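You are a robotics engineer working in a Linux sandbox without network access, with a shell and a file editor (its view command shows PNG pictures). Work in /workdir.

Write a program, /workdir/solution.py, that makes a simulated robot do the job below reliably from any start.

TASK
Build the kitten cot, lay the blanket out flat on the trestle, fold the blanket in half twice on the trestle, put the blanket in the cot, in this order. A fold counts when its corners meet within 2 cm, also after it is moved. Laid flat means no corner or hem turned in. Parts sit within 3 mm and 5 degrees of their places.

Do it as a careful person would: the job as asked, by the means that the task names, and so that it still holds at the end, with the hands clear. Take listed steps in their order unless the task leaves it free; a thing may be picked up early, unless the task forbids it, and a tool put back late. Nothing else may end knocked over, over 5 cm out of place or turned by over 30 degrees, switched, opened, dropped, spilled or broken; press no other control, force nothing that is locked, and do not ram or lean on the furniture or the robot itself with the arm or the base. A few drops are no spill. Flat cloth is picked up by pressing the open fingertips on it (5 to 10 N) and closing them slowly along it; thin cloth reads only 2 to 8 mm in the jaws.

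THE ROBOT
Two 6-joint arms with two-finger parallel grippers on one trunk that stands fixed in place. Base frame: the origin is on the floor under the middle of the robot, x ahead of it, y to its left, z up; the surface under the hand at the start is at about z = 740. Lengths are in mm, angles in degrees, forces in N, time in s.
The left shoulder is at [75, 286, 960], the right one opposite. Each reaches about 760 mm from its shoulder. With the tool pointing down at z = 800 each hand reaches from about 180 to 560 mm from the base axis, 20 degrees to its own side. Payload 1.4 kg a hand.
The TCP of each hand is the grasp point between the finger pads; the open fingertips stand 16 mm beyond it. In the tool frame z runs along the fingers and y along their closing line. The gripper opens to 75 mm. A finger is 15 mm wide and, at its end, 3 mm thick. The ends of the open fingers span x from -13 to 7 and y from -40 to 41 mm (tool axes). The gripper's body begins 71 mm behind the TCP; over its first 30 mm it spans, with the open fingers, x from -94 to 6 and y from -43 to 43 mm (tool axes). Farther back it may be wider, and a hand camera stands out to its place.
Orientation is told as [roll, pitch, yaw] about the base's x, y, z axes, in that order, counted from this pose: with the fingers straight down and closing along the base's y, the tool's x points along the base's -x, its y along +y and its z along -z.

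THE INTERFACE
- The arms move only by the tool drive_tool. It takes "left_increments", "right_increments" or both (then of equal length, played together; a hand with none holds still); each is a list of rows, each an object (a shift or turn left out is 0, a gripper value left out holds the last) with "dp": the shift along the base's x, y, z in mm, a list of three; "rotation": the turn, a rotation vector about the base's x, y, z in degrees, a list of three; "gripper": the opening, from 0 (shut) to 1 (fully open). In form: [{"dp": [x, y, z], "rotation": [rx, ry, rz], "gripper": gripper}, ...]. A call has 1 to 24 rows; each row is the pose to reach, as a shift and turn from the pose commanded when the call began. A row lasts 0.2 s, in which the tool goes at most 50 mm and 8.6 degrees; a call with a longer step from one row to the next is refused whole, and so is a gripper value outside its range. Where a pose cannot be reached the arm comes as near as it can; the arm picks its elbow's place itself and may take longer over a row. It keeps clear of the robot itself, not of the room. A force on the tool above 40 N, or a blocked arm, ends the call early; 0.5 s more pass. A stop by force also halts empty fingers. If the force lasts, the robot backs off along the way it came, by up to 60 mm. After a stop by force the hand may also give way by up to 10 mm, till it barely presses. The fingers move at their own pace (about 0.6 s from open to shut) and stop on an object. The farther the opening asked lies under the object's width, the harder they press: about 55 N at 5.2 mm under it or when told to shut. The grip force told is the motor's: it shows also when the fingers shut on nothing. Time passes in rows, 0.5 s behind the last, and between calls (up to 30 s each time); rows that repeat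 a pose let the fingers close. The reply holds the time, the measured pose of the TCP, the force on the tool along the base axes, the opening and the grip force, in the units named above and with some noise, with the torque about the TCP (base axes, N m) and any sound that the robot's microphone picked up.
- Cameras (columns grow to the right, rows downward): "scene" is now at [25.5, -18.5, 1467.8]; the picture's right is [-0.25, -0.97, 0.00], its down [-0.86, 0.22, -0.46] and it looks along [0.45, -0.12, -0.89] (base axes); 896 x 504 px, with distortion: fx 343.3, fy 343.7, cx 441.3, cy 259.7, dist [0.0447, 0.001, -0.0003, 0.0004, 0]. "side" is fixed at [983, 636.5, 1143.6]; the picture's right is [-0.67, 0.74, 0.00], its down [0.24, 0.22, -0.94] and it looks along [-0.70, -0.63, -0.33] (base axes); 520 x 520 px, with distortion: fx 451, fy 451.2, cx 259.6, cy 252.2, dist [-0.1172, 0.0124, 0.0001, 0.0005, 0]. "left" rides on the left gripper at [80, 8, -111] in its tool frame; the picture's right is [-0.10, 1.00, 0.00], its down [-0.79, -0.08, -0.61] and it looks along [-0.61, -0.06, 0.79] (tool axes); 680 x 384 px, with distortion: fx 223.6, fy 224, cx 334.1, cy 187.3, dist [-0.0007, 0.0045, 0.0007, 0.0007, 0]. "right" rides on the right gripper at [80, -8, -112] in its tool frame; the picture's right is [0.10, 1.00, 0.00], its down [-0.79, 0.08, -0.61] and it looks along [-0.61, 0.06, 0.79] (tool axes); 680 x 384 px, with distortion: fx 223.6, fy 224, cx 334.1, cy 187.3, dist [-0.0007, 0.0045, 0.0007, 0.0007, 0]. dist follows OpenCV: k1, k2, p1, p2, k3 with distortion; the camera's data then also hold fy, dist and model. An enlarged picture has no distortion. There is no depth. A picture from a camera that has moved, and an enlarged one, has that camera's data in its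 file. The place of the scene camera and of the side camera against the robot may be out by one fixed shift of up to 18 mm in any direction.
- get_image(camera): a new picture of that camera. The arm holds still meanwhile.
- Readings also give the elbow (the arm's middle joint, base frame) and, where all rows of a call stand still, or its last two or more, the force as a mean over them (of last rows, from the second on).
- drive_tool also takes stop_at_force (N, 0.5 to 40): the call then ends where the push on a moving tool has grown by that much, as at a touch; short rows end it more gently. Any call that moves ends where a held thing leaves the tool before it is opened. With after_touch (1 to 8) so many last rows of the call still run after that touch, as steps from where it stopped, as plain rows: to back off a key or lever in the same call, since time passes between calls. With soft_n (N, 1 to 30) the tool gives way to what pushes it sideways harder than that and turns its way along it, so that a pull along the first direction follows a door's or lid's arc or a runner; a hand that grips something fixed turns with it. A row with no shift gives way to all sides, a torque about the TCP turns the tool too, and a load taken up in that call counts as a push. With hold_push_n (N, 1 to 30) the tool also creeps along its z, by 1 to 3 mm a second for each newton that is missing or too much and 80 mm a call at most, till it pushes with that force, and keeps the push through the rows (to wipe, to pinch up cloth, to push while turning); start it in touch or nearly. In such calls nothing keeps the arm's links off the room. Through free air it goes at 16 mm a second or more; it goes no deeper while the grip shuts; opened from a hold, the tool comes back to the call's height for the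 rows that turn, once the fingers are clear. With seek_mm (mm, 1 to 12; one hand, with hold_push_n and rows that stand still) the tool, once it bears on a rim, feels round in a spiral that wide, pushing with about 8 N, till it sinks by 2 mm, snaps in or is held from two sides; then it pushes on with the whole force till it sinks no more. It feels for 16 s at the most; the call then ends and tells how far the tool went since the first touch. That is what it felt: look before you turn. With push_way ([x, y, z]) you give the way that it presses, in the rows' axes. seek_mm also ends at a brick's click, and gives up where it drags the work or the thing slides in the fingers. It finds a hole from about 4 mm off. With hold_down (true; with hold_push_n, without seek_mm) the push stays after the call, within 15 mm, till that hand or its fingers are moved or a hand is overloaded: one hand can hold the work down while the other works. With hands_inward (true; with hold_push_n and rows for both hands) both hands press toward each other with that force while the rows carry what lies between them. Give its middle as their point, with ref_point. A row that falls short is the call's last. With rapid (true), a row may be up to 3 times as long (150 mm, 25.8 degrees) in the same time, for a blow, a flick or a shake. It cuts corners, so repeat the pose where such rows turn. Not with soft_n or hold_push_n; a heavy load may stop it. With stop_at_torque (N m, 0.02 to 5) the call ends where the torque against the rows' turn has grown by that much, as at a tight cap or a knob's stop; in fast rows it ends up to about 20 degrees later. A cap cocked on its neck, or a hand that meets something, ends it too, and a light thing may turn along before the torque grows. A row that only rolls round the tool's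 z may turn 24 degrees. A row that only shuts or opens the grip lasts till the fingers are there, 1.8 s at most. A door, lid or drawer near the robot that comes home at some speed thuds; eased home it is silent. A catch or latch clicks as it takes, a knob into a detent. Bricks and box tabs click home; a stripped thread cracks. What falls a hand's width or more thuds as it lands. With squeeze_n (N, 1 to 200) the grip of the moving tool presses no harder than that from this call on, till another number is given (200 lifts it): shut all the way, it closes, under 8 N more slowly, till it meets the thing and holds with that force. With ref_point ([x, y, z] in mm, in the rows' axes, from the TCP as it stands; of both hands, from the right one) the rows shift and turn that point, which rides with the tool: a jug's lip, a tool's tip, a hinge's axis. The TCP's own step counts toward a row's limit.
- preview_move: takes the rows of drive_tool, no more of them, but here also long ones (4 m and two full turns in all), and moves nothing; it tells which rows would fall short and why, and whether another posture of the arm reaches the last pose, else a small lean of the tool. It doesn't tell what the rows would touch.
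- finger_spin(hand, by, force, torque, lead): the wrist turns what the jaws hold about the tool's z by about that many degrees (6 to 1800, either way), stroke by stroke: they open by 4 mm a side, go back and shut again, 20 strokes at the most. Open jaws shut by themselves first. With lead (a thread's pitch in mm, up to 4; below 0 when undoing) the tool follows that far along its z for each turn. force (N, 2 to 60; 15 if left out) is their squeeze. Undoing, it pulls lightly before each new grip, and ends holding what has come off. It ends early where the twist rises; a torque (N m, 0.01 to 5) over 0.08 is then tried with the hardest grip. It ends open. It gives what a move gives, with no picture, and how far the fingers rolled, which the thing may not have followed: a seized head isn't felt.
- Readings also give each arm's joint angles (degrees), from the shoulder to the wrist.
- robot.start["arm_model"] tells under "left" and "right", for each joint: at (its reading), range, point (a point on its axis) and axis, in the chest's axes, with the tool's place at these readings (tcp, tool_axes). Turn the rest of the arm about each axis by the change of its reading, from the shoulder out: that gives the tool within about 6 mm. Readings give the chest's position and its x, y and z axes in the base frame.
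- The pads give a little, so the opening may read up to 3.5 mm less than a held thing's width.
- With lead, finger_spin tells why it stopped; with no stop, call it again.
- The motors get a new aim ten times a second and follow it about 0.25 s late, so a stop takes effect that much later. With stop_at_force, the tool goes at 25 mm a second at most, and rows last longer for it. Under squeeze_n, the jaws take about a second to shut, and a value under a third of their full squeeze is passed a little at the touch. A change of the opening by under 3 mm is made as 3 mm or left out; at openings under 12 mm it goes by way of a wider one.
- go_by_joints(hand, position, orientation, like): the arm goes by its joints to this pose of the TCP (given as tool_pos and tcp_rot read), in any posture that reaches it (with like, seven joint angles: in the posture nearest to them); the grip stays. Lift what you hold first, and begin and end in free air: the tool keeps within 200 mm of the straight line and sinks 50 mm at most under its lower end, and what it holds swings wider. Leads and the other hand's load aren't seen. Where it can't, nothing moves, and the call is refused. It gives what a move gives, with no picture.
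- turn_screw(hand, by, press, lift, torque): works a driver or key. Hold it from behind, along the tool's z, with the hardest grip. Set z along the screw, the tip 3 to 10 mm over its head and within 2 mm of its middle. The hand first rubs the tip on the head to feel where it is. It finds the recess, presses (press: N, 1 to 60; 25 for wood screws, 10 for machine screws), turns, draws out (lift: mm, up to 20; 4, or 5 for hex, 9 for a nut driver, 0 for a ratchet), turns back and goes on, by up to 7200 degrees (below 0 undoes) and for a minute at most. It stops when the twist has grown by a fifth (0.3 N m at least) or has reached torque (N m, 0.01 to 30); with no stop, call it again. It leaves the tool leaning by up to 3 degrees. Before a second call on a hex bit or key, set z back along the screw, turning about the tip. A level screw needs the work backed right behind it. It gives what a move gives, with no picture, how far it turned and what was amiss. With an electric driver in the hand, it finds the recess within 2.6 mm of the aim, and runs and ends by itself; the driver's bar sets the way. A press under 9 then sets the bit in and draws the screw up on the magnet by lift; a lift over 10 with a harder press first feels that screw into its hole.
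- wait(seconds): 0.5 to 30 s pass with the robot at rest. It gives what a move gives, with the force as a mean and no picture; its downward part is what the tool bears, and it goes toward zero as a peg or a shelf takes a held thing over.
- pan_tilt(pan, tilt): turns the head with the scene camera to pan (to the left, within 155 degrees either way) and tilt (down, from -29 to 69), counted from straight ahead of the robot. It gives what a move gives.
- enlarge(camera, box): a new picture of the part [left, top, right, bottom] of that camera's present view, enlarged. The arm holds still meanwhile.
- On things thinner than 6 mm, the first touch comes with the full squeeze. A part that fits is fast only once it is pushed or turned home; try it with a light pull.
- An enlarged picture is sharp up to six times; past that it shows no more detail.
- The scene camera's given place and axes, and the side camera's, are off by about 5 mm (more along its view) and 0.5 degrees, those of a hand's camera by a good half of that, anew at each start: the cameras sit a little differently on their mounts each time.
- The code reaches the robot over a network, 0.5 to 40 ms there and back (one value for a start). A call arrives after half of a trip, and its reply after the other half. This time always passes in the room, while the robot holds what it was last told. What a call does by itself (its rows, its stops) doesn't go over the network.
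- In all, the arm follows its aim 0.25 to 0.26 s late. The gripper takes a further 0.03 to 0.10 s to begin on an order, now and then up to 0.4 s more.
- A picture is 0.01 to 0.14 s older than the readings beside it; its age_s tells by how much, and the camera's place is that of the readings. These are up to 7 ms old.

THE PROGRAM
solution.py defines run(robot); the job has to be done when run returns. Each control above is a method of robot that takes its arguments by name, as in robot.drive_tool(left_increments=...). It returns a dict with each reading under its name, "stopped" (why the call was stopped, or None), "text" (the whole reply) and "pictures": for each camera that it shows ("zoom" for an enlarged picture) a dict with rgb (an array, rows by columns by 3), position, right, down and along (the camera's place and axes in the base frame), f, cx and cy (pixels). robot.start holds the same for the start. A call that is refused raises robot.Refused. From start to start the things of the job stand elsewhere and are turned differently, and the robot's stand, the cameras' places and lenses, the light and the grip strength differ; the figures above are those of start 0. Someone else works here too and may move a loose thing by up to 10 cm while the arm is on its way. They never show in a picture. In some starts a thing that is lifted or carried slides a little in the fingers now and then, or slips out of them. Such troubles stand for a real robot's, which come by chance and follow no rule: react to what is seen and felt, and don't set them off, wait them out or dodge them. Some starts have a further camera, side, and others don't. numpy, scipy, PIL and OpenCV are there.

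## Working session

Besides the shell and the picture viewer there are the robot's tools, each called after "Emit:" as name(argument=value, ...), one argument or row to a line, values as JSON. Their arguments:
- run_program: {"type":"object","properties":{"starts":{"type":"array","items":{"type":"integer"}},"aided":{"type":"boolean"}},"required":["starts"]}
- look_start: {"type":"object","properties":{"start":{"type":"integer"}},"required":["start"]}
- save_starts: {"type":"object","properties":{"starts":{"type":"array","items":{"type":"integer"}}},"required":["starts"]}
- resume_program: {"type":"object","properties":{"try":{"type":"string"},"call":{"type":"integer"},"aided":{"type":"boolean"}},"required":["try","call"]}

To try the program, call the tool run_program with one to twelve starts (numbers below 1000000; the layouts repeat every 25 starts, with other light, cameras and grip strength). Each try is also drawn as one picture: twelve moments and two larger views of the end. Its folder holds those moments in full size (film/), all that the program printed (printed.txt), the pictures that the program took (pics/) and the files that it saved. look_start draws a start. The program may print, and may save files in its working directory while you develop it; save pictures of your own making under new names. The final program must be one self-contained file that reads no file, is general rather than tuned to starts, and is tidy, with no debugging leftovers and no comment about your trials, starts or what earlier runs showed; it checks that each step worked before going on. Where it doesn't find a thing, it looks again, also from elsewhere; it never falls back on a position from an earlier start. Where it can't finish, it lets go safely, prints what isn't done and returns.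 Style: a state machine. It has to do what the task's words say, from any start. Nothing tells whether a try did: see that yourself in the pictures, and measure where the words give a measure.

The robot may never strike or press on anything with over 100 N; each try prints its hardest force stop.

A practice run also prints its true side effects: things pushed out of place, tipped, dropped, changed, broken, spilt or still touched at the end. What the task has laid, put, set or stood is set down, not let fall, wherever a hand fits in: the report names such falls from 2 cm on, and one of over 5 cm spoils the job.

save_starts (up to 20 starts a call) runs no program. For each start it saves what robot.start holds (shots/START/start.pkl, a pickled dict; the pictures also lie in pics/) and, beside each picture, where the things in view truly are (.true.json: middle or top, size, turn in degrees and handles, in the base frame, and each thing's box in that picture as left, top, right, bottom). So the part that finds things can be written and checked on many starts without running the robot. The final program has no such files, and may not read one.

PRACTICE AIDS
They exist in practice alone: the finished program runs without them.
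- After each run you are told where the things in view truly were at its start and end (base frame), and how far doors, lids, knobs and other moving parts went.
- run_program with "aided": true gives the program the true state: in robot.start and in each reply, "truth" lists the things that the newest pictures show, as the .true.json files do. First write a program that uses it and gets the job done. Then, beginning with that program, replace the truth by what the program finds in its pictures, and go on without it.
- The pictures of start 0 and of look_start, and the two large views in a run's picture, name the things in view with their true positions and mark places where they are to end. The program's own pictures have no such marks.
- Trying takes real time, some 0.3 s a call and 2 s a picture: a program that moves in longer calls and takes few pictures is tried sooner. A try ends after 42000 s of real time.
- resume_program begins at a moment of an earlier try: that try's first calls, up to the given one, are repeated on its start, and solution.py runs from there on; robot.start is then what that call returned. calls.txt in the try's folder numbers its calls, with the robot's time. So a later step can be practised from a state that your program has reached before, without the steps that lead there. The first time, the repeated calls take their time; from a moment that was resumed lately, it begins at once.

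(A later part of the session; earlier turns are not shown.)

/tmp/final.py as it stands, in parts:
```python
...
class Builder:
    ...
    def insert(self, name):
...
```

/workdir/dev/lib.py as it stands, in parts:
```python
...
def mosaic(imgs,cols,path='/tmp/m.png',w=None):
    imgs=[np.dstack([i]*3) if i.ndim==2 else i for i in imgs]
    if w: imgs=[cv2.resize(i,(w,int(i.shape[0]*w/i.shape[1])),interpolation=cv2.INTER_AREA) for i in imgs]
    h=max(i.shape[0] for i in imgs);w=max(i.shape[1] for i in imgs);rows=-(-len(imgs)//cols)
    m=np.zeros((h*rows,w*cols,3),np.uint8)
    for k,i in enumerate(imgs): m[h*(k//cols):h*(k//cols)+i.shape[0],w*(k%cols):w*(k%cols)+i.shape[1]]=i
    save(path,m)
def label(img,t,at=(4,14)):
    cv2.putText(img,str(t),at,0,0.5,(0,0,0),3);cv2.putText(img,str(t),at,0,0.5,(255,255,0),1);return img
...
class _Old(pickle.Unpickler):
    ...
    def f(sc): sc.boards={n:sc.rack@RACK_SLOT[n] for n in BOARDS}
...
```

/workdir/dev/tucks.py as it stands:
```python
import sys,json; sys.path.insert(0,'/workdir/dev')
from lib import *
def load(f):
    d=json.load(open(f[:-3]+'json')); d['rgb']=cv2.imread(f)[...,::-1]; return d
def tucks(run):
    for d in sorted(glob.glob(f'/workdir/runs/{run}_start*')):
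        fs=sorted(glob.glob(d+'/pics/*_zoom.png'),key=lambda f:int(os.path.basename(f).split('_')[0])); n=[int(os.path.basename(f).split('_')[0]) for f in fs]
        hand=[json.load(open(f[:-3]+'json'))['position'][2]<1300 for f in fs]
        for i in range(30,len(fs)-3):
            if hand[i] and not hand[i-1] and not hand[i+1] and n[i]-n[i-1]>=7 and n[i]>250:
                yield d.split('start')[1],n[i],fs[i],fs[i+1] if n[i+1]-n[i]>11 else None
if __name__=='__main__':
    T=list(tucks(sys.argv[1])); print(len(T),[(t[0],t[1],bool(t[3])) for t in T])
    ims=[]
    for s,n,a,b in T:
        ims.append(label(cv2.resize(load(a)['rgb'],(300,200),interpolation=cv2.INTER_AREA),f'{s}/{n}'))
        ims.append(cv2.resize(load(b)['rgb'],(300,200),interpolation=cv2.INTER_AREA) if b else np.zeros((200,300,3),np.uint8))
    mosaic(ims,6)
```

View /tmp/m.png

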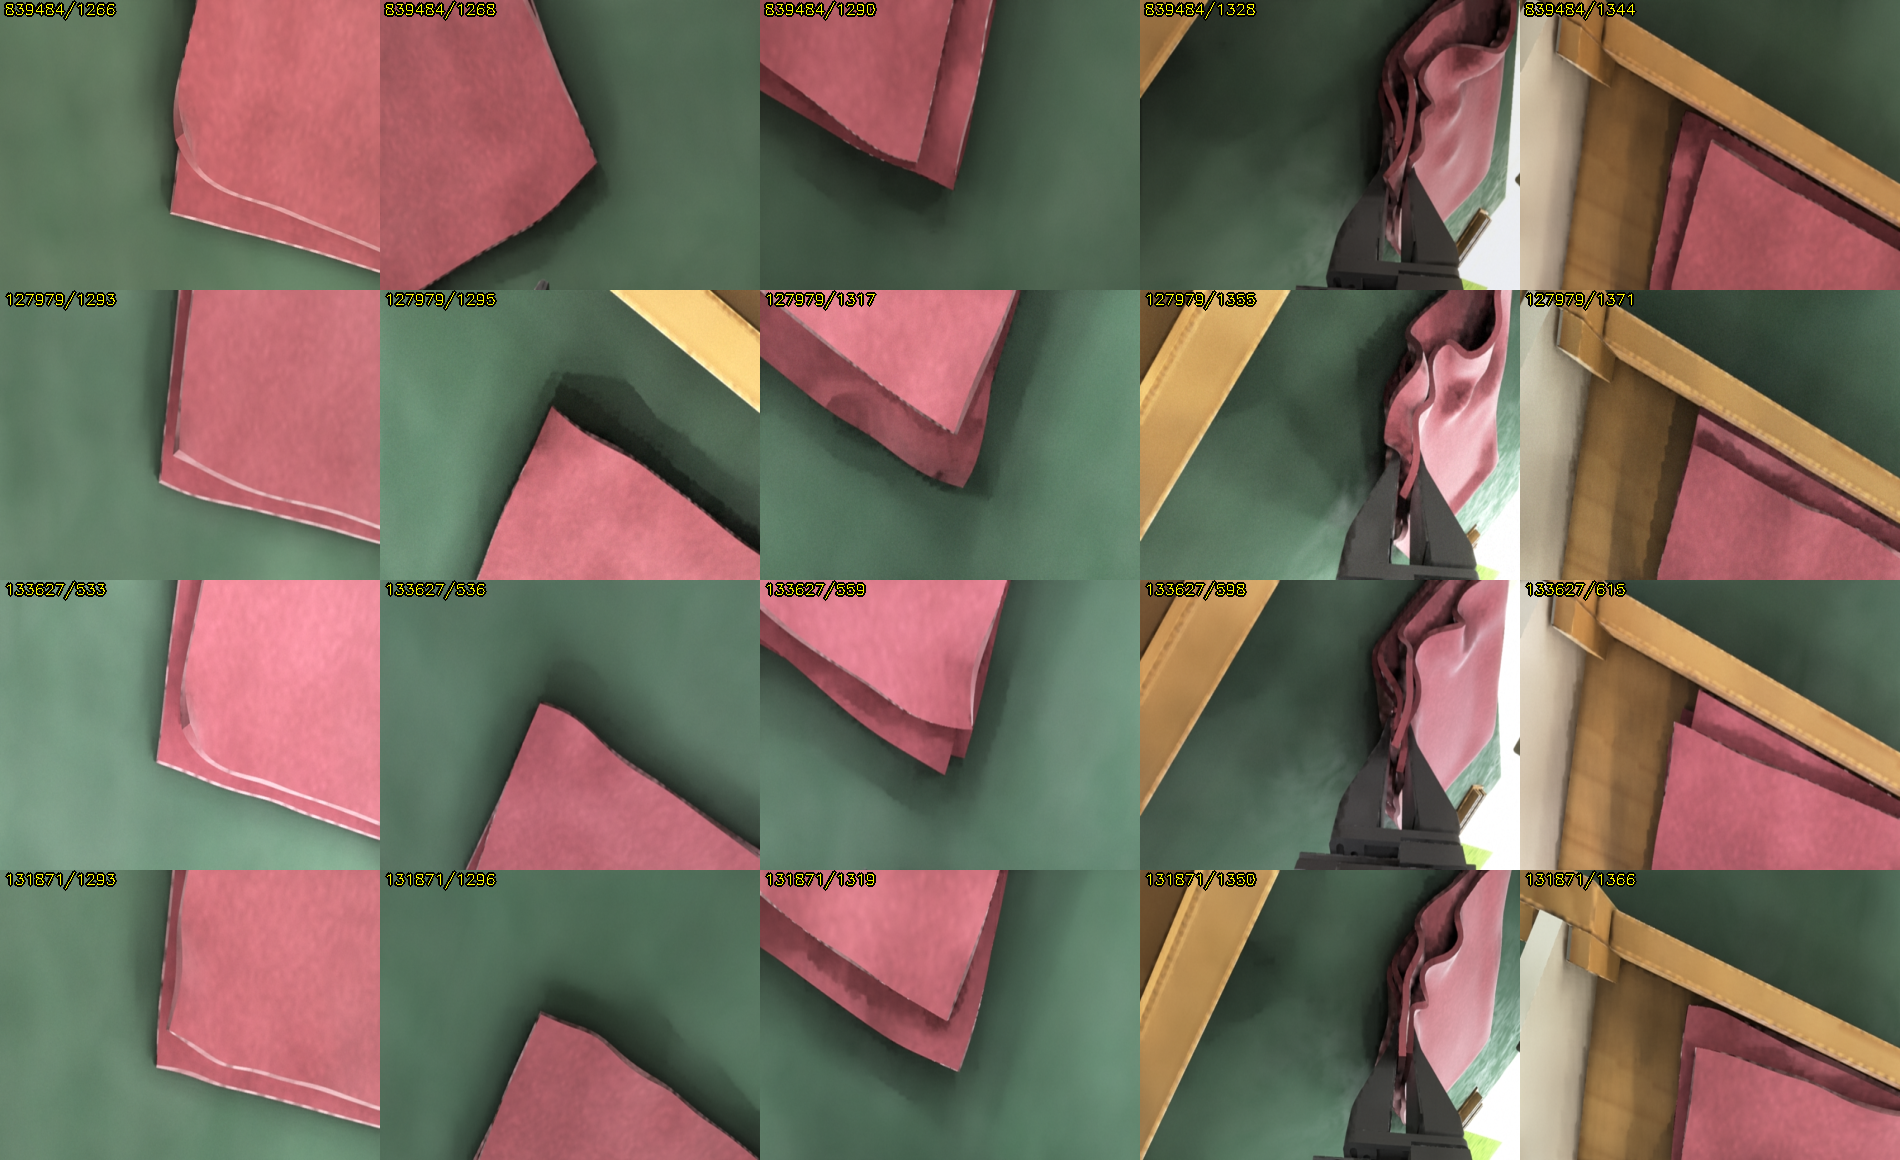

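```bash
cd /workdir && tail -130 runs/137_start133627/calls.txt | cut -c1-150 | head -60; sed -n 140,200p dev/lib.py | cut -c1-420; grep -n "class Outline" -A75 src/e_survey.py; grep -n "def find_blanket" -A32 src/e_survey.py
```

```text
459 970.2 s drive_tool
460 970.2 s enlarge
461 972.2 s drive_tool
462 975.2 s drive_tool
463 977.3 s drive_tool
464 977.3 s enlarge
465 983.8 s drive_tool
466 984.7 s drive_tool
467 986.0 s drive_tool
468 988.1 s drive_tool
469 989.6 s drive_tool
470 991.2 s drive_tool
471 991.2 s enlarge
472 995.2 s drive_tool
473 995.2 s enlarge
474 997.6 s drive_tool
475 1000.3 s drive_tool
476 1002.7 s drive_tool
477 1003.4 s drive_tool
478 1004.5 s drive_tool
479 1007.7 s drive_tool
480 1009.7 s drive_tool
481 1009.7 s enlarge
482 1011.7 s drive_tool
483 1011.7 s enlarge
484 1017.0 s drive_tool
485 1017.9 s drive_tool
486 1018.0 s enlarge
487 1029.7 s drive_tool
488 1031.6 s drive_tool
489 1033.3 s drive_tool
490 1035.9 s drive_tool
491 1037.8 s drive_tool
492 1039.6 s drive_tool
493 1039.6 s enlarge
494 1046.6 s drive_tool
495 1046.7 s enlarge
496 1046.7 s get_image
497 1046.7 s enlarge
498 1050.4 s drive_tool
499 1053.9 s drive_tool
500 1056.6 s drive_tool
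501 1057.3 s drive_tool
502 1058.1 s drive_tool
503 1060.0 s drive_tool
504 1063.1 s drive_tool
505 1067.3 s drive_tool
506 1067.4 s enlarge
507 1069.5 s drive_tool
508 1069.6 s enlarge
509 1073.2 s drive_tool
510 1073.2 s enlarge
511 1077.5 s drive_tool
512 1082.8 s drive_tool
513 1085.1 s drive_tool
514 1088.4 s drive_tool
515 1090.2 s drive_tool
516 1092.9 s drive_tool
517 1092.9 s enlarge
518 1093.0 s enlarge
    if T is not None and 'blanket' in T:
        for i,c in enumerate(T['blanket']['own_corners']):
            u=p.pixels(c).astype(int); cv2.drawMarker(im,tuple(u),(255,255,255),cv2.MARKER_CROSS,12,1); cv2.putText(im,str(i),tuple(u+(5,-5)),0,0.7,(255,255,255),2)
    for m in marks: cv2.drawMarker(im,tuple(p.pixels(m).astype(int)),(0,0,255),cv2.MARKER_TILTED_CROSS,10,2)
    return im

VERBOSE=[True]; KEEP=[False]
import traceback
def guard(f):
    def run(robot):
        globals()["print"]=log
        try: f(Spy(robot))
        except Exception as e:
            tb=traceback.extract_tb(e.__traceback__); log('EXC',repr(e)[:300],[(t.name,t.lineno) for t in tb[1:]])
    return run
class Ideal:
    """offline robot: goes exactly where told"""
    class Refused(Exception): pass
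    def __init__(s,pan=-4):
        s.P={h:rest_pose(h,2) for h in HANDS}; s.G={h:75. for h in HANDS}; s.t=0; s.rows=[]
        a=turn(EZ,pan)@turn(EY,55)
        s.start=s.r(); s.start['pictures']={'scene':dict(rgb=np.zeros((504,896,3)),position=[27,-3,1468],right=-a[:,1],down=-a[:,2],along=a[:,0],f=343,cx=448,cy=252)}
        for h in HANDS:
            R=s.P[h][:3,:3]; sd=SIDE[h]; s.start['pictures'][h]=dict(rgb=np.zeros((384,680,3)),position=apply(s.P[h],(80,8*sd,-111)),right=R@[-.1*sd,1,0],down=R@[-.79,-.08*sd,-.61],along=R@[-.61,-.06*sd,.79],f=224,cx=340,cy=192)
    def r(s):
        d={'stopped':None,'t':s.t,'text':''}
        for h in HANDS:
            d[h+'_tool_pos']=s.P[h][:3,3].copy(); d[h+'_tcp_rot']=Rotation.from_matrix(s.P[h][:3,:3]@DOWN).as_euler('xyz',True); d[h+'_finger_gap']=max(s.G[h],8); d[h+'_contact_force']=[0,0,0]
        return d
    def drive_tool(s,**k):
        for h in HANDS:
            if h+'_increments' in k:
                rows=k[h+'_increments']; P=s.P[h]; n=len(rows)
                for row in rows:
                    s.P[h]=frame(turn(row.get('rotation',[0,0,0]))@P[:3,:3],P[:3,3]+row['dp']); s.G[h]=row.get('gripper',s.G[h]/75)*75; s.rows.append((h,s.P[h]))
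        s.t+=0.2*n+0.5
        return s.r()
def offline(s):
    L=pickle.load(open('/workdir/dev/layouts.pkl','rb'))[s]
    g=Rig(Ideal(heading(L['table'][:3,0])-4)); sc=Scene(g)
    sc.table,sc.table_size,sc.cot,sc.rack,sc.leaflet=L['table'],np.array([740.,1380]),L['cot'],L['rack'],L['leaflet']
    sc.boards={n:sc.rack@RACK_SLOT[n] for n in BOARDS}; sc.expect_blanket(truth(s)['blanket']['corners'])
    return g,sc
def sub(f,a,b):
    f='/workdir/src/'+[x for x in os.listdir('/workdir/src') if x.startswith(f)][0]; s=open(f).read(); assert s.count(a)==1,(f,s.count(a),a); open(f,'w').write(s.replace(a,b))
def prepared(robot):
    """dev: survey, cached per start number"""
    g=Rig(robot); sc=Scene(g); f=f'/workdir/dev/cache/{start_no()}.pkl'
    if os.path.exists(f):
        d=pickle.load(open(f,'rb')); sc.__dict__.update(d['scene']); g.gains,g.correction=d['gains'],d['correction']
        for h in HANDS: g.calibration[h]=Calibration(h,d['cal'][h]); g.goal[h]=g.pose(h)
        sc.body=Boxes((shift(np.mean(list(d['cal'].values()),0)[:3]),p) for p in BODY)
        g.reading=robot.pan_tilt(pan=d['pan'],tilt=55); sc.rest(which=2); g.look()
    else:
        sc.survey(); pan=[c[2]['pan'] for c in calls('.') if c[1]=='pan_tilt'][-1]
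        pickle.dump(dict(scene={k:v for k,v in sc.__dict__.items() if k!='rig'},gains=g.gains,correction=g.correction,cal={h:g.calibration[h].values for h in HANDS},pan=pan),open(f,'wb'))
    return g,sc
def cut(f,a,b,new):
    f='/workdir/src/'+[x for x in os.listdir('/workdir/src') if x.startswith(f)][0]; s=open(f).read(); i=s.index(a); j=s.index(b,i) if b else len(s); open(f,'w').write(s[:i]+new+s[j:])

class Replay:
36:class Outline:
37-    """The blanket's silhouette, laid onto the trestle: points 2 mm apart, counter-clockwise."""
38-
39-    def __init__(self, picture, on_table, needed=True, level=TABLE_Z + 4):
40-        self.picture, self.points = picture, np.zeros((0, 3))
41-        mask = opened(colour_masks(picture)["cloth"], 3).view(np.uint8)
42-        mask = cv2.morphologyEx(mask, cv2.MORPH_CLOSE, np.ones((3, 3), np.uint8))
43-        rims = [picture.on_level(rim[:, 0], level) for rim in
44-                cv2.findContours(mask, cv2.RETR_EXTERNAL, cv2.CHAIN_APPROX_NONE)[0] if len(rim) > 60]
45-        rims = [rim for rim in rims if on_table(rim).mean() > 0.5 and abs(enclosed(rim)) > 8000]
46-        if rims:
47-            rim = max(rims, key=lambda rim: abs(enclosed(rim)))
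48-            rim = ndimage.gaussian_filter1d(rim if enclosed(rim) > 0 else rim[::-1], 1.5, axis=0, mode="wrap")
49-            rim = np.r_[rim, rim[:1]]
50-            run = np.r_[0, np.cumsum(norm(np.diff(rim, axis=0)))]
51-            self.points = np.stack([np.interp(np.arange(0, run[-1] - 1, 2.0), run, c) for c in rim.T], 1)
52-            self.area = enclosed(self.points)
53-            self.outward = np.cross(unit(np.roll(self.points, -3, 0) - np.roll(self.points, 3, 0)), EZ)
54-        elif needed:
55-            raise Unseen("the blanket is not in sight")
56-
57-    def tips(self):
58-        """The points where the outline sticks out, the most corner-like first."""
59-        points, tips = self.points, []
60-        bend = turning(points, 12)
61-        for index in np.flatnonzero((bend == ndimage.maximum_filter1d(bend, 21, mode="wrap")) & (bend > 35)):
62-            near = (index + np.arange(-4, 5)) % len(points)
63-            tips.append(Tip(points, near[np.argmax(turning(points, 4)[near])]))
64-        return sorted(tips, key=lambda tip: -tip.score)
65-
66-    def follow(self, old, part, guess):
67-        """The slide, near a guess, that lays a part of an older outline onto this one where it borders on the trestle."""
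68-        bare = sample(colour_masks(self.picture)["green"].astype(np.float32), self.picture.pixels(self.points + 6 * self.outward)) > 0.5
69-        for reach in (60, 40, 25, 15, 8, 4, 3, 3):
70-            points, outward = apply(guess, old.points[part]), old.outward[part] @ guess[:3, :3].T
71-            offsets, middle = self.points - points[:, None], points.mean(0)
72-            faces = bare & (np.abs(np.cross(offsets, outward[:, None])[..., 2]) < 1.3) & (outward @ self.outward.T > 0.85)
73-            misses = np.where(faces, (offsets * outward[:, None]).sum(-1), 1e6)
74-            misses = misses[np.arange(len(points)), np.abs(misses).argmin(1)]
75-            slopes = np.c_[outward[:, :2], np.radians(np.cross(points - middle, outward)[:, 2])]
76-            weighted = slopes.T / (1 + (misses / reach) ** 2) ** 2
77-            x, y, angle = np.linalg.solve(weighted @ slopes + np.eye(3), weighted @ misses)
78-            guess = shift(middle + (x, y, 0)) @ frame(turn(EZ, angle)) @ shift(-middle) @ guess
79-        trace("follow", apply(guess, old.points[part].mean(0)) - old.points[part].mean(0), heading(guess[:3, 0]), np.linalg.eigvalsh(weighted @ slopes))
80-        if np.linalg.eigvalsh(weighted @ slopes)[0] < 4:
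81-            raise Unseen("too little of the blanket's hem is in sight")
82-        return guess
83-
84-    def hem(self, corner, goal):
85-        """For what share of 30 cm a hem can be followed from a corner toward a point, on the trestle or on other layers."""
86-        along, runs = unit(at_height(goal - corner, 0)), np.arange(30, 330, 5)
87-        red = np.log(cv2.GaussianBlur(self.picture.rgb[..., 0], (0, 0), 1.2) + 5)
88-        across = np.arange(-122, 123)[:, None] * np.cross(EZ, along)
89-        strip = sample(red, self.picture.pixels(corner + runs[:, None, None] * along + across))
90-        steps = ndimage.maximum_filter1d(np.clip(np.abs(strip[:, 4:] - strip[:, :-4]) / 0.03 - 1, 0, 1), 7, 1)
91-        slants, bows = block(np.arange(-80, 81, 2), np.arange(-80, 81, 8), [0]).T[:2, :, None]
92-        return steps[np.arange(len(runs)), (120 + runs / 330 * (slants + bows * (1 - runs / 330))).astype(int)].mean(1).max()
93-
94-
95-class Tip:
96-    """A point of an outline, with the two edges that meet there and how much it looks like a true corner."""
97-
98-    def __init__(self, points, index):
99-        self.index, self.point = index, points[index]
100-        arms = [points[(index + way * np.arange(2, 16)) % len(points)] for way in (1, -1)]
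101-        self.edges = unit([arm[-4:].mean(0) - arm[:4].mean(0) for arm in arms])
102-        self.inward = heading(self.edges.sum(0))
103-        self.angle = np.degrees(np.arccos(self.edges[0] @ self.edges[1]))
104-        self.bow = max(np.abs(np.cross(edge, arm - arm.mean(0))[:, 2]).max() for edge, arm in zip(self.edges, arms))
105-        self.score = np.exp(-((self.angle - 88) / 22) ** 2 - (self.bow / 1.5) ** 2)
106-
107-
108-def turning(points, span):
109-    """By how many degrees a closed line turns left over a span of points on either side."""
110-    before, after = points - np.roll(points, span, 0), np.roll(points, -span, 0) - points
111-    return np.degrees(np.arctan2(np.cross(before, after)[:, 2], (before * after).sum(1)))
438:    def find_blanket(self):
439-        """The blanket's outline, from a close-up of where it was or else from a search of the trestle."""
440-        rig = self.rig
441-        for search in (self.heap is None, True):
442-            if search:
443-                around = Outline(rig.look(), self.on_table).points
444-            else:
445-                around = apply(self.heap[0], self.heap[1] * (1, 1, 0))
446-            picture = rig.close_up(around, 14)
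447-            outline = Outline(picture, self.on_table, search)
448-            if len(outline.points) and picture.shows(picture.pixels(outline.points), 3).all():
449-                break
450-        self.expect_blanket(outline.points)
451-        return outline
452-
453-    def expect_blanket(self, points):
454-        centre, size, angle = cv2.minAreaRect(np.asarray(points)[:, :2].astype(np.float32))
455-        self.heap = (frame(turn(EZ, angle), at_height(centre, TABLE_Z)),
456-                     block(*[(-s / 2, s / 2) for s in size], (0, 75)))
457-
458-    def on_table(self, points, inset=0.0):
459-        return (np.abs(apply(inverse(self.table), points)[..., :2]) < self.table_size / 2 - inset).all(-1)
460-
461-    def survey(self):
462-        self.balance_colours()
463-        self.rest()
464-        self.face_table()
465-        self.find_cot()
466-        self.level_camera()
467-        self.find_table(self.rig.view)
468-        self.find_leaflet()
469-        self.find_blanket()
470-        self.seek_rack(list(BOARDS))
```

```bash
cd /workdir && cat dev/mc3.py; cat dev/chain.py; cat dev/sol_loop.py; cat dev/sol_batch.py; cat dev/passes.py; ls -d runs/12[6-9]* runs/13[0-4]* | cut -d_ -f1 | uniq -c
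```

```text
import mc; from mc2 import *
import collections
w=np.where(R[:,0]<9.75,2.,1.); E3=R[rng.choice(len(R),N,p=w/w.sum()),1:7]+1.5*rng.normal(size=(N,6))
def run(d1=(-1.5,0,-3,0),d2=(1,1),t1=19,t2=19,t3=18.5,short=8,tB=19,track=None,top=None,bt=None,why=False):
    a=E1+d1; f=a@M2+E2+np.r_[0,0,d2,d2]; g=f+E3; F,G=four(f),four(g); nr=lambda v:np.linalg.norm(v,axis=-1)
    A,B=nr(a[:,:2]),nr(a[:,2:]); mA=A+1.5*Z[0]; mB=B*(a[:,2:].min(1)<-1)+1.5*Z[1]
    p1=(mA>short)&(mA<t1)&(mB<tB)
    if bt: p1&=nr(a[:,2:]+3*Z[6:8].T-bt[1:])<bt[0]
    s2,v=seen(F); p2=p1&(s2+2*Z[2]<t2)
    if track: p2&=(nr(F+3.5*Z[4:6].T[:,None]-F[:,1:2]/2-track[1:])*v).max(1)<track[0]
    s3,v3=seen(G); p3=p2&(s3+1.7*Z[3]<t3)
    if top: p3&=(G[:,:3,1].max(1)-G[:,3,1]+1.5*Z[8]>top)
    worst=np.max([A,B,dist(F).max((1,2)),dist(G).max((1,2))],0)
    T=(190+52*p1.mean()+150*p2.mean())/p3.mean(); fa=(worst[p3]>20).mean()
    if why:
        bad=p3&(dist(G).max((1,2))>22); k=dist(G)[bad].reshape(-1,16).argmax(1); nm=['c1','c0','c3','c2']
        for kk,n in collections.Counter(k).most_common():
            m=np.flatnonzero(bad)[k==kk]; print(nm[kk//4],nm[kk%4],round(n/p3.sum(),3),'vis',v3[m].mean(0),'B',a[m,2:].mean(0),'F',f[m].mean(0),'G',g[m].mean(0))
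    return f'p {p1.mean():.2f} {p2[p1].mean():.2f} {p3[p2].mean():.2f} T {T:.0f} false {fa:.3f} {(worst[p3]>22).mean():.3f} {(worst[p3]>25).mean():.3f} loss {0.6*fa+np.exp(-11000/T)+T*1.2e-5:.3f}'
if __name__=='__main__':
  print(run(why=True))
  for k in [dict(tB=12),dict(tB=8),dict(tB=5),dict(bt=(12,0,4)),dict(bt=(9,0,4)),dict(bt=(12,2,6)),dict(track=(20,0,0)),dict(track=(17,0,0)),dict(track=(14,0,0)),dict(track=(20,-3,-3)),dict(track=(17,0,-3)),dict(track=(18,-3,-6)),dict(top=-8),dict(top=-4),dict(top=-1),dict(d2=(1,-2)),dict(d2=(1,-5)),dict(d2=(-2,-2)),dict(d1=(-1.5,0,-3,3)),dict(d1=(-1.5,3,-3,0)),dict(tB=10,top=-6,track=(17,0,-3),d2=(0,-1))]: print(k,run(**k))
# per cycle: fold 1, fold-2 nip, stage, fold 2, tuck
import sys,glob,re
for d in sorted(glob.glob(f'/workdir/runs/{sys.argv[1]}_start*'),key=lambda d:int(d.split('start')[1])):
    for part in re.split(r'STATE ',open(d+'/log.txt').read()):
        if re.match(sys.argv[2],part):
            print('==',d.split('start')[1])
            for l in part.split('\n'):
                if re.search(sys.argv[3],l): print('  ',re.sub(r'\s+',' ',re.sub(r'^\[[^]]*\] |array|_\w+\.jpg|[()\']','',l)).replace(', ',',').replace('[ ','[')[:210])
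import sys; sys.path.insert(0,'/workdir/dev')
from lib import *
@guard
def run(robot):
    VERBOSE[0]=False; CAP[0]=640; VARY.update(TUCK_IN={'left':['edge','corner'],'rslant':[45,20]},SPREAD={'swing':[0,140]},FOLD_TWICE={'deep':[37,43]})
    Job.tidy_up=lambda j:State.INSPECT
    whole(robot,'MAKE_ROOM'); log('END')
import sys; sys.path.insert(0,'/workdir/dev')
from lib import *
@guard
def run(robot):
    full=start_no() in (0,4); VERBOSE[0]=False; CAP[0]=560 if full else 280; whole(robot,'FETCH_BOARD' if full else 'MAKE_ROOM'); log('END')
import sys; sys.path.insert(0,'/workdir/dev')
from lib import *
d=lambda g:'(%d,%d,%d%s)'%(g[0,3],g[2,3],np.degrees(np.arctan2(g[0,2],-g[2,2])),'+' if g[1,1]>0 else '-')
t=time.time(); CR=Builder(None,None).crowding; print(time.time()-t)
for run in sys.argv[1:]:
  D='/workdir/runs/'+run.replace('/','_start'); L=open(D+'/log.txt').read(); F=re.findall(r'\[(\d+) [^\]]*\] STATE FETCH_BOARD((?:(?!STATE).)*?)\[(\d+) [^\]]*\] STATE PASS_BOARD(.*?)(?:STATE INSERT|$)',L,re.S)
  for c0,txt,c1,rest in F:
    j=job_at(D,int(c0)); j.scene.cot=job_at(D,int(c1)).scene.cot; b=j.builder; b.crowding=CR; name=j.board(); G=b.grasps[name]; opt=[]
    if name not in j.scene.boards: continue
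    for h,c in b.fetch_costs(name).items():
        if np.isfinite(c).any():
            dr=c+2*b.seat_costs(name,h,j.scene.cot,G)-insecurity(name,G); r=b.meeting(name,h,G,c); opt+=[(dr.min(),h,G[np.argmin(dr)]),(r[0]+1,h,r[1])]
    c,h,g=min(opt,key=lambda o:o[0]); s=f'{run} {name[:4]} was {rest.count("] meeting")}: {c:.0f} {h[0]}{d(g)}'; del j.scene.boards[name]; b.hold(name,h,g)
    for k in range(6):
        if b.can_insert(name,1): break
        r=b.meeting(name,b.holder,b.grip[None],np.zeros(1)); m=b.meeting_costs(name,r[2][None],{b.holder:r[1][None],OTHER[b.holder]:r[3][None]})[0]; b.hold(name,OTHER[b.holder],r[3]); s+=f' -{m:.0f}> {b.holder[0]}{d(r[3])}'
    print(s,flush=True)
     12 runs/126
     12 runs/127
     12 runs/128
     12 runs/129
      4 runs/130
     12 runs/131
     12 runs/132
     12 runs/133
      1 runs/134
```

```bash
cd /workdir && cat dev/mc.py dev/mc2.py | cut -c1-330; cat > dev/feat.py <<'E'
import sys,json; sys.path.insert(0,'/workdir/dev')
from tucks import *
from beds import rim_of
# layer order bottom -> top
T={839484:[(547,-679),(544,-696),(543,-695),(526,-691)],272614:[(521,-572),(527,-579),(523,-582),(519,-575)],131871:[(553,-665),(558,-669),(560,-684),(552,-670)],
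887116:[(535,-482),(533,-492),(530,-497),(522,-489)],247176:[(525,-596),(517,-602),(520,-605),(514,-596)],127979:[(528,-559),(532,-570),(532,-592),(531,-577)],
314623:[(489,-685),(497,-689),(492,-689),(485,-678)],133627:[(582,-615),(577,-628),(570,-637),(579,-622)],426826:[(549,-571),(545,-587),(547,-588),(543,-587)],
458198:[(507,-681),(509,-687),(513,-690),(507,-685)],336559:[(543,-681),(541,-691),(542,-694),(543,-683)],
44238:[(539,-484),(533,-496),(529,-499),(525,-486)],348450:[(488,-532),(498,-537),(502,-539),(493,-531)],944955:[(546,-477),(549,-488),(542,-495),(539,-480)],
944387:[(560,-643),(575,-644),(576,-649),(572,-635)],633277:[(585,-631),(588,-639),(587,-649),(584,-636)],403782:[(533,-685),(542,-692),(539,-695),(525,-693)],
122972:[(539,-492),(535,-498),(534,-507),(533,-495)],687066:[(518,-493),(523,-494),(522,-498),(519,-488)],945140:[(585,-635),(599,-642),(594,-646),(595,-644)],
304559:[(538,-685),(539,-698),(542,-696),(528,-687)]}
def zooms(d):
    fs=sorted(glob.glob(d+'/pics/*_zoom.png'),key=lambda f:int(os.path.basename(f).split('_')[0]))
    return [(int(os.path.basename(f).split('_')[0]),f,json.load(open(f[:-3]+'json'))['position'][2]<1300) for f in fs]
if __name__=='__main__':
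    ims=[]
    for s in map(int,sys.argv[1:]):
        Z=zooms(glob.glob(f'/workdir/runs/13[67]_start{s}')[0]); H=[i for i,z in enumerate(Z) if z[2]][-7:]
        print(s,[(z[0],'H' if z[2] else '') for z in Z[H[0]-2:H[-1]+1]])
        for i in (H[0]-1,H[2]-2,H[2]-1,H[4]-1,H[4]+1):
            ims.append(label(cv2.resize(load(Z[i][1])['rgb'],(380,270),interpolation=cv2.INTER_AREA),f'{s}/{Z[i][0]}'))
    mosaic(ims,5)
E
python3 dev/feat.py 839484 127979 133627 687066
```

```text
import sys; sys.path.insert(0,'/workdir/dev')
from st import *
np.set_printoptions(precision=2,suppress=True,linewidth=200)
C=list(cycles(['126','128','131'])); rng=np.random.default_rng(0); N=200000
def lin(X,Y,fixed):
    X,Y=np.array(X,float),np.array(Y,float); R=Y-X@fixed; return R.mean(0),np.cov(R.T)
X1=np.array([c['1'][:,:2].ravel() for c in C if '1' in c])
M2=np.zeros((4,6)); M2[2,0]=.8; M2[3,1]=1; M2[0,2]=-.5; M2[0,4]=.5; M2[1,3]=.5; M2[1,5]=-.5; M2[2,2]=M2[2,4]=.25; M2[3,3]=M2[3,5]=.25
m2,S2=lin(*zip(*[(c['1'][:,:2].ravel(),c['2'][:,:2].ravel()) for c in C if '1' in c and '2' in c]),M2)
m3,S3=lin(*zip(*[(c['2'][:,:2].ravel(),c['COT'][:,:2].ravel()) for c in C if 'COT' in c and '2' in c]),np.eye(6))
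E1=rng.multivariate_normal(X1.mean(0),np.cov(X1.T),N); E2=rng.multivariate_normal(m2,S2,N); E3=rng.multivariate_normal(m3,S3,N); Z=rng.normal(size=(12,N))
def four(v): return np.concatenate([np.zeros((N,1,2)),v.reshape(N,3,2)],1)
def dist(P): return np.linalg.norm(P[:,:,None]-P[:,None],axis=-1)
def seen(P):
    dom=((P[:,None]-P[:,:,None])>-1).all(-1)&((P[:,None]-P[:,:,None]).sum(-1)>0); vis=~dom.any(2); vis[:,3]=True
    return (dist(P)*(vis[:,None]&vis[:,:,None])).max((1,2)),vis
def sim(t1=19.5,t2=19.5,t3=19.5,short=9,d1=(0,0,0,0),d2=(0,0),track=None,tn=3.5,tb=None,say=True):
    a=E1+d1; f=a@M2+E2+np.r_[0,0,d2,d2]; g=f+E3; F,G=four(f),four(g)
    A,B=np.linalg.norm(a[:,:2],axis=1),np.linalg.norm(a[:,2:],axis=1); mA=A+1.5*Z[0]; mB=B*(a[:,2:].min(1)<-1)+1.5*Z[1]
    p1=(mA>short)&(mA<t1)&(mB<t1)
    if tb: p1&=np.linalg.norm(a[:,2:]+tn*Z[6:8].T+(3,-4),axis=1)<tb
    s2,v=seen(F); p2=p1&(s2+2*Z[2]<t2)
    if track: p2&=(np.linalg.norm(F+tn*Z[4:6].T[:,None]+(3,-4),axis=-1)*v).max(1)<track
    p3=p2&(seen(G)[0]+1.7*Z[3]<t3)
    worst=np.max([A,B,dist(F).max((1,2)),dist(G).max((1,2))],0); pair=lambda P:dist(P)[:,[0,1,2,3],[1,2,3,0]].max(1); w2=np.max([A,B,pair(F),pair(G)],0)
    T=(190+52*p1.mean()+150*p2.mean())/p3.mean()
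    if say: print(f'{t1,t2,t3,short,d1,d2,track,tb}: p1 {p1.mean():.2f} p2 {p2[p1].mean():.2f} p3 {p3[p2].mean():.2f} p {p3.mean():.3f} T {T:.0f} late {np.exp(-9000/T):.3f} | false>20 {(worst[p3]>20).mean():.2f} >22 {(worst[p3]>22).mean():.2f} >25 {(worst[p3]>25).mean():.2f} pairs {(w2[p3]>20).mean():.2f} | by stage',np.array([(
    return T,(worst[p3]>20).mean()
if __name__=='__main__':
    sim()
    for t in (18.5,17.5,16.5,15): sim(19,t,t)
    sim(18,17.5,17.5)
    for tr in (22,19,16): sim(19,18.5,18.5,track=tr)
    for tb in (18,15): sim(19,18.5,18.5,tb=tb); sim(19,18.5,18.5,tb=tb,track=19)
    for d1 in ((-2,0,-2,0),(-4,0,-4,0),(-2,-3,-2,0),(-2,0,-2,-3),(-2,0,-2,3),(-2,0,-5,0)): sim(19,18.5,18.5,d1=d1)
    for d2 in ((-3,0),(-6,0),(-9,0),(0,-3),(0,3),(3,0)): sim(19,18.5,18.5,d2=d2)
import mc; from mc import *
rows=[]
for d in sorted(glob.glob('/workdir/runs/1[23][0-9]_start*')):
    if int(d.split('/')[-1][:3])<123: continue
    f2=gap=None
    for l in open(d+'/log.txt'):
        v=[eval(x) for x in re.findall(r'\[-?\d+, -?\d+, -?\d+\]',l)]
        if l.startswith('FOLD2') and len(v)>=3: f2=np.array(v[:3]); gap=None
        m=re.search(r"pinched \[\('r', (\S+), array\(\[[^)]*\)\)\]",l)
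        if m and f2 is not None: gap=float(m[1])
        if l.startswith('FOLDCOT') and f2 is not None and len(v)>=3 and gap:
            D=(np.array(v[:3])-f2)[:,:2].ravel()
            if abs(D).max()<40 and abs(f2[:,:2]).max()<45: rows.append(np.r_[gap,D,f2[:,:2].ravel()])
            f2=None
R=np.array(rows)
if __name__=='__main__':
  for name,m in (('all',R[:,0]>0),('thin',R[:,0]<9.75),('thick',R[:,0]>9.75)):
    print(name,m.sum(),R[m,1:7].mean(0),R[m,1:7].std(0)); mc.E3=R[m,1:7][rng.integers(m.sum(),size=N)]
    d1=(-1.5,0,-3,0)
    sim(d1=d1); sim(19,18.5,18.5,d1=d1); sim(19,19,17.5,d1=d1); sim(19,19,18.5,d1=d1,track=22); sim(19,19,18.5,d1=d1,track=19); sim(19,19,18.5,d1=d1,d2=(-2,0));  sim(19,19,18.5,d1=(-1.5,0,-6,0)); sim(19,19,18.5,5,d1=d1)
839484 [(1255, ''), (1264, ''), (1266, 'H'), (1268, 'H'), (1275, ''), (1277, ''), (1286, ''), (1290, 'H'), (1292, 'H'), (1299, ''), (1300, ''), (1302, ''), (1308, ''), (1310, ''), (1318, ''), (1320, ''), (1328, 'H'), (1341, ''), (1342, ''), (1344, 'H'), (1346, 'H')]
127979 [(1282, ''), (1291, ''), (1293, 'H'), (1295, 'H'), (1302, ''), (1304, ''), (1306, ''), (1315, ''), (1317, 'H'), (1319, 'H'), (1326, ''), (1327, ''), (1329, ''), (1335, ''), (1337, ''), (1345, ''), (1347, ''), (1355, 'H'), (1368, ''), (1369, ''), (1371, 'H'), (1373, 'H')]
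133627 [(523, ''), (531, ''), (533, 'H'), (536, 'H'), (544, ''), (546, ''), (548, ''), (557, ''), (559, 'H'), (561, 'H'), (568, ''), (569, ''), (571, ''), (579, ''), (581, ''), (588, ''), (590, ''), (598, 'H'), (612, ''), (613, ''), (615, 'H'), (617, 'H')]
687066 [(1710, ''), (1719, ''), (1721, 'H'), (1723, 'H'), (1730, ''), (1733, ''), (1735, ''), (1744, ''), (1748, 'H'), (1750, 'H'), (1757, ''), (1758, ''), (1760, ''), (1767, ''), (1769, ''), (1777, 'H'), (1791, ''), (1792, ''), (1794, 'H'), (1796, 'H')]
```

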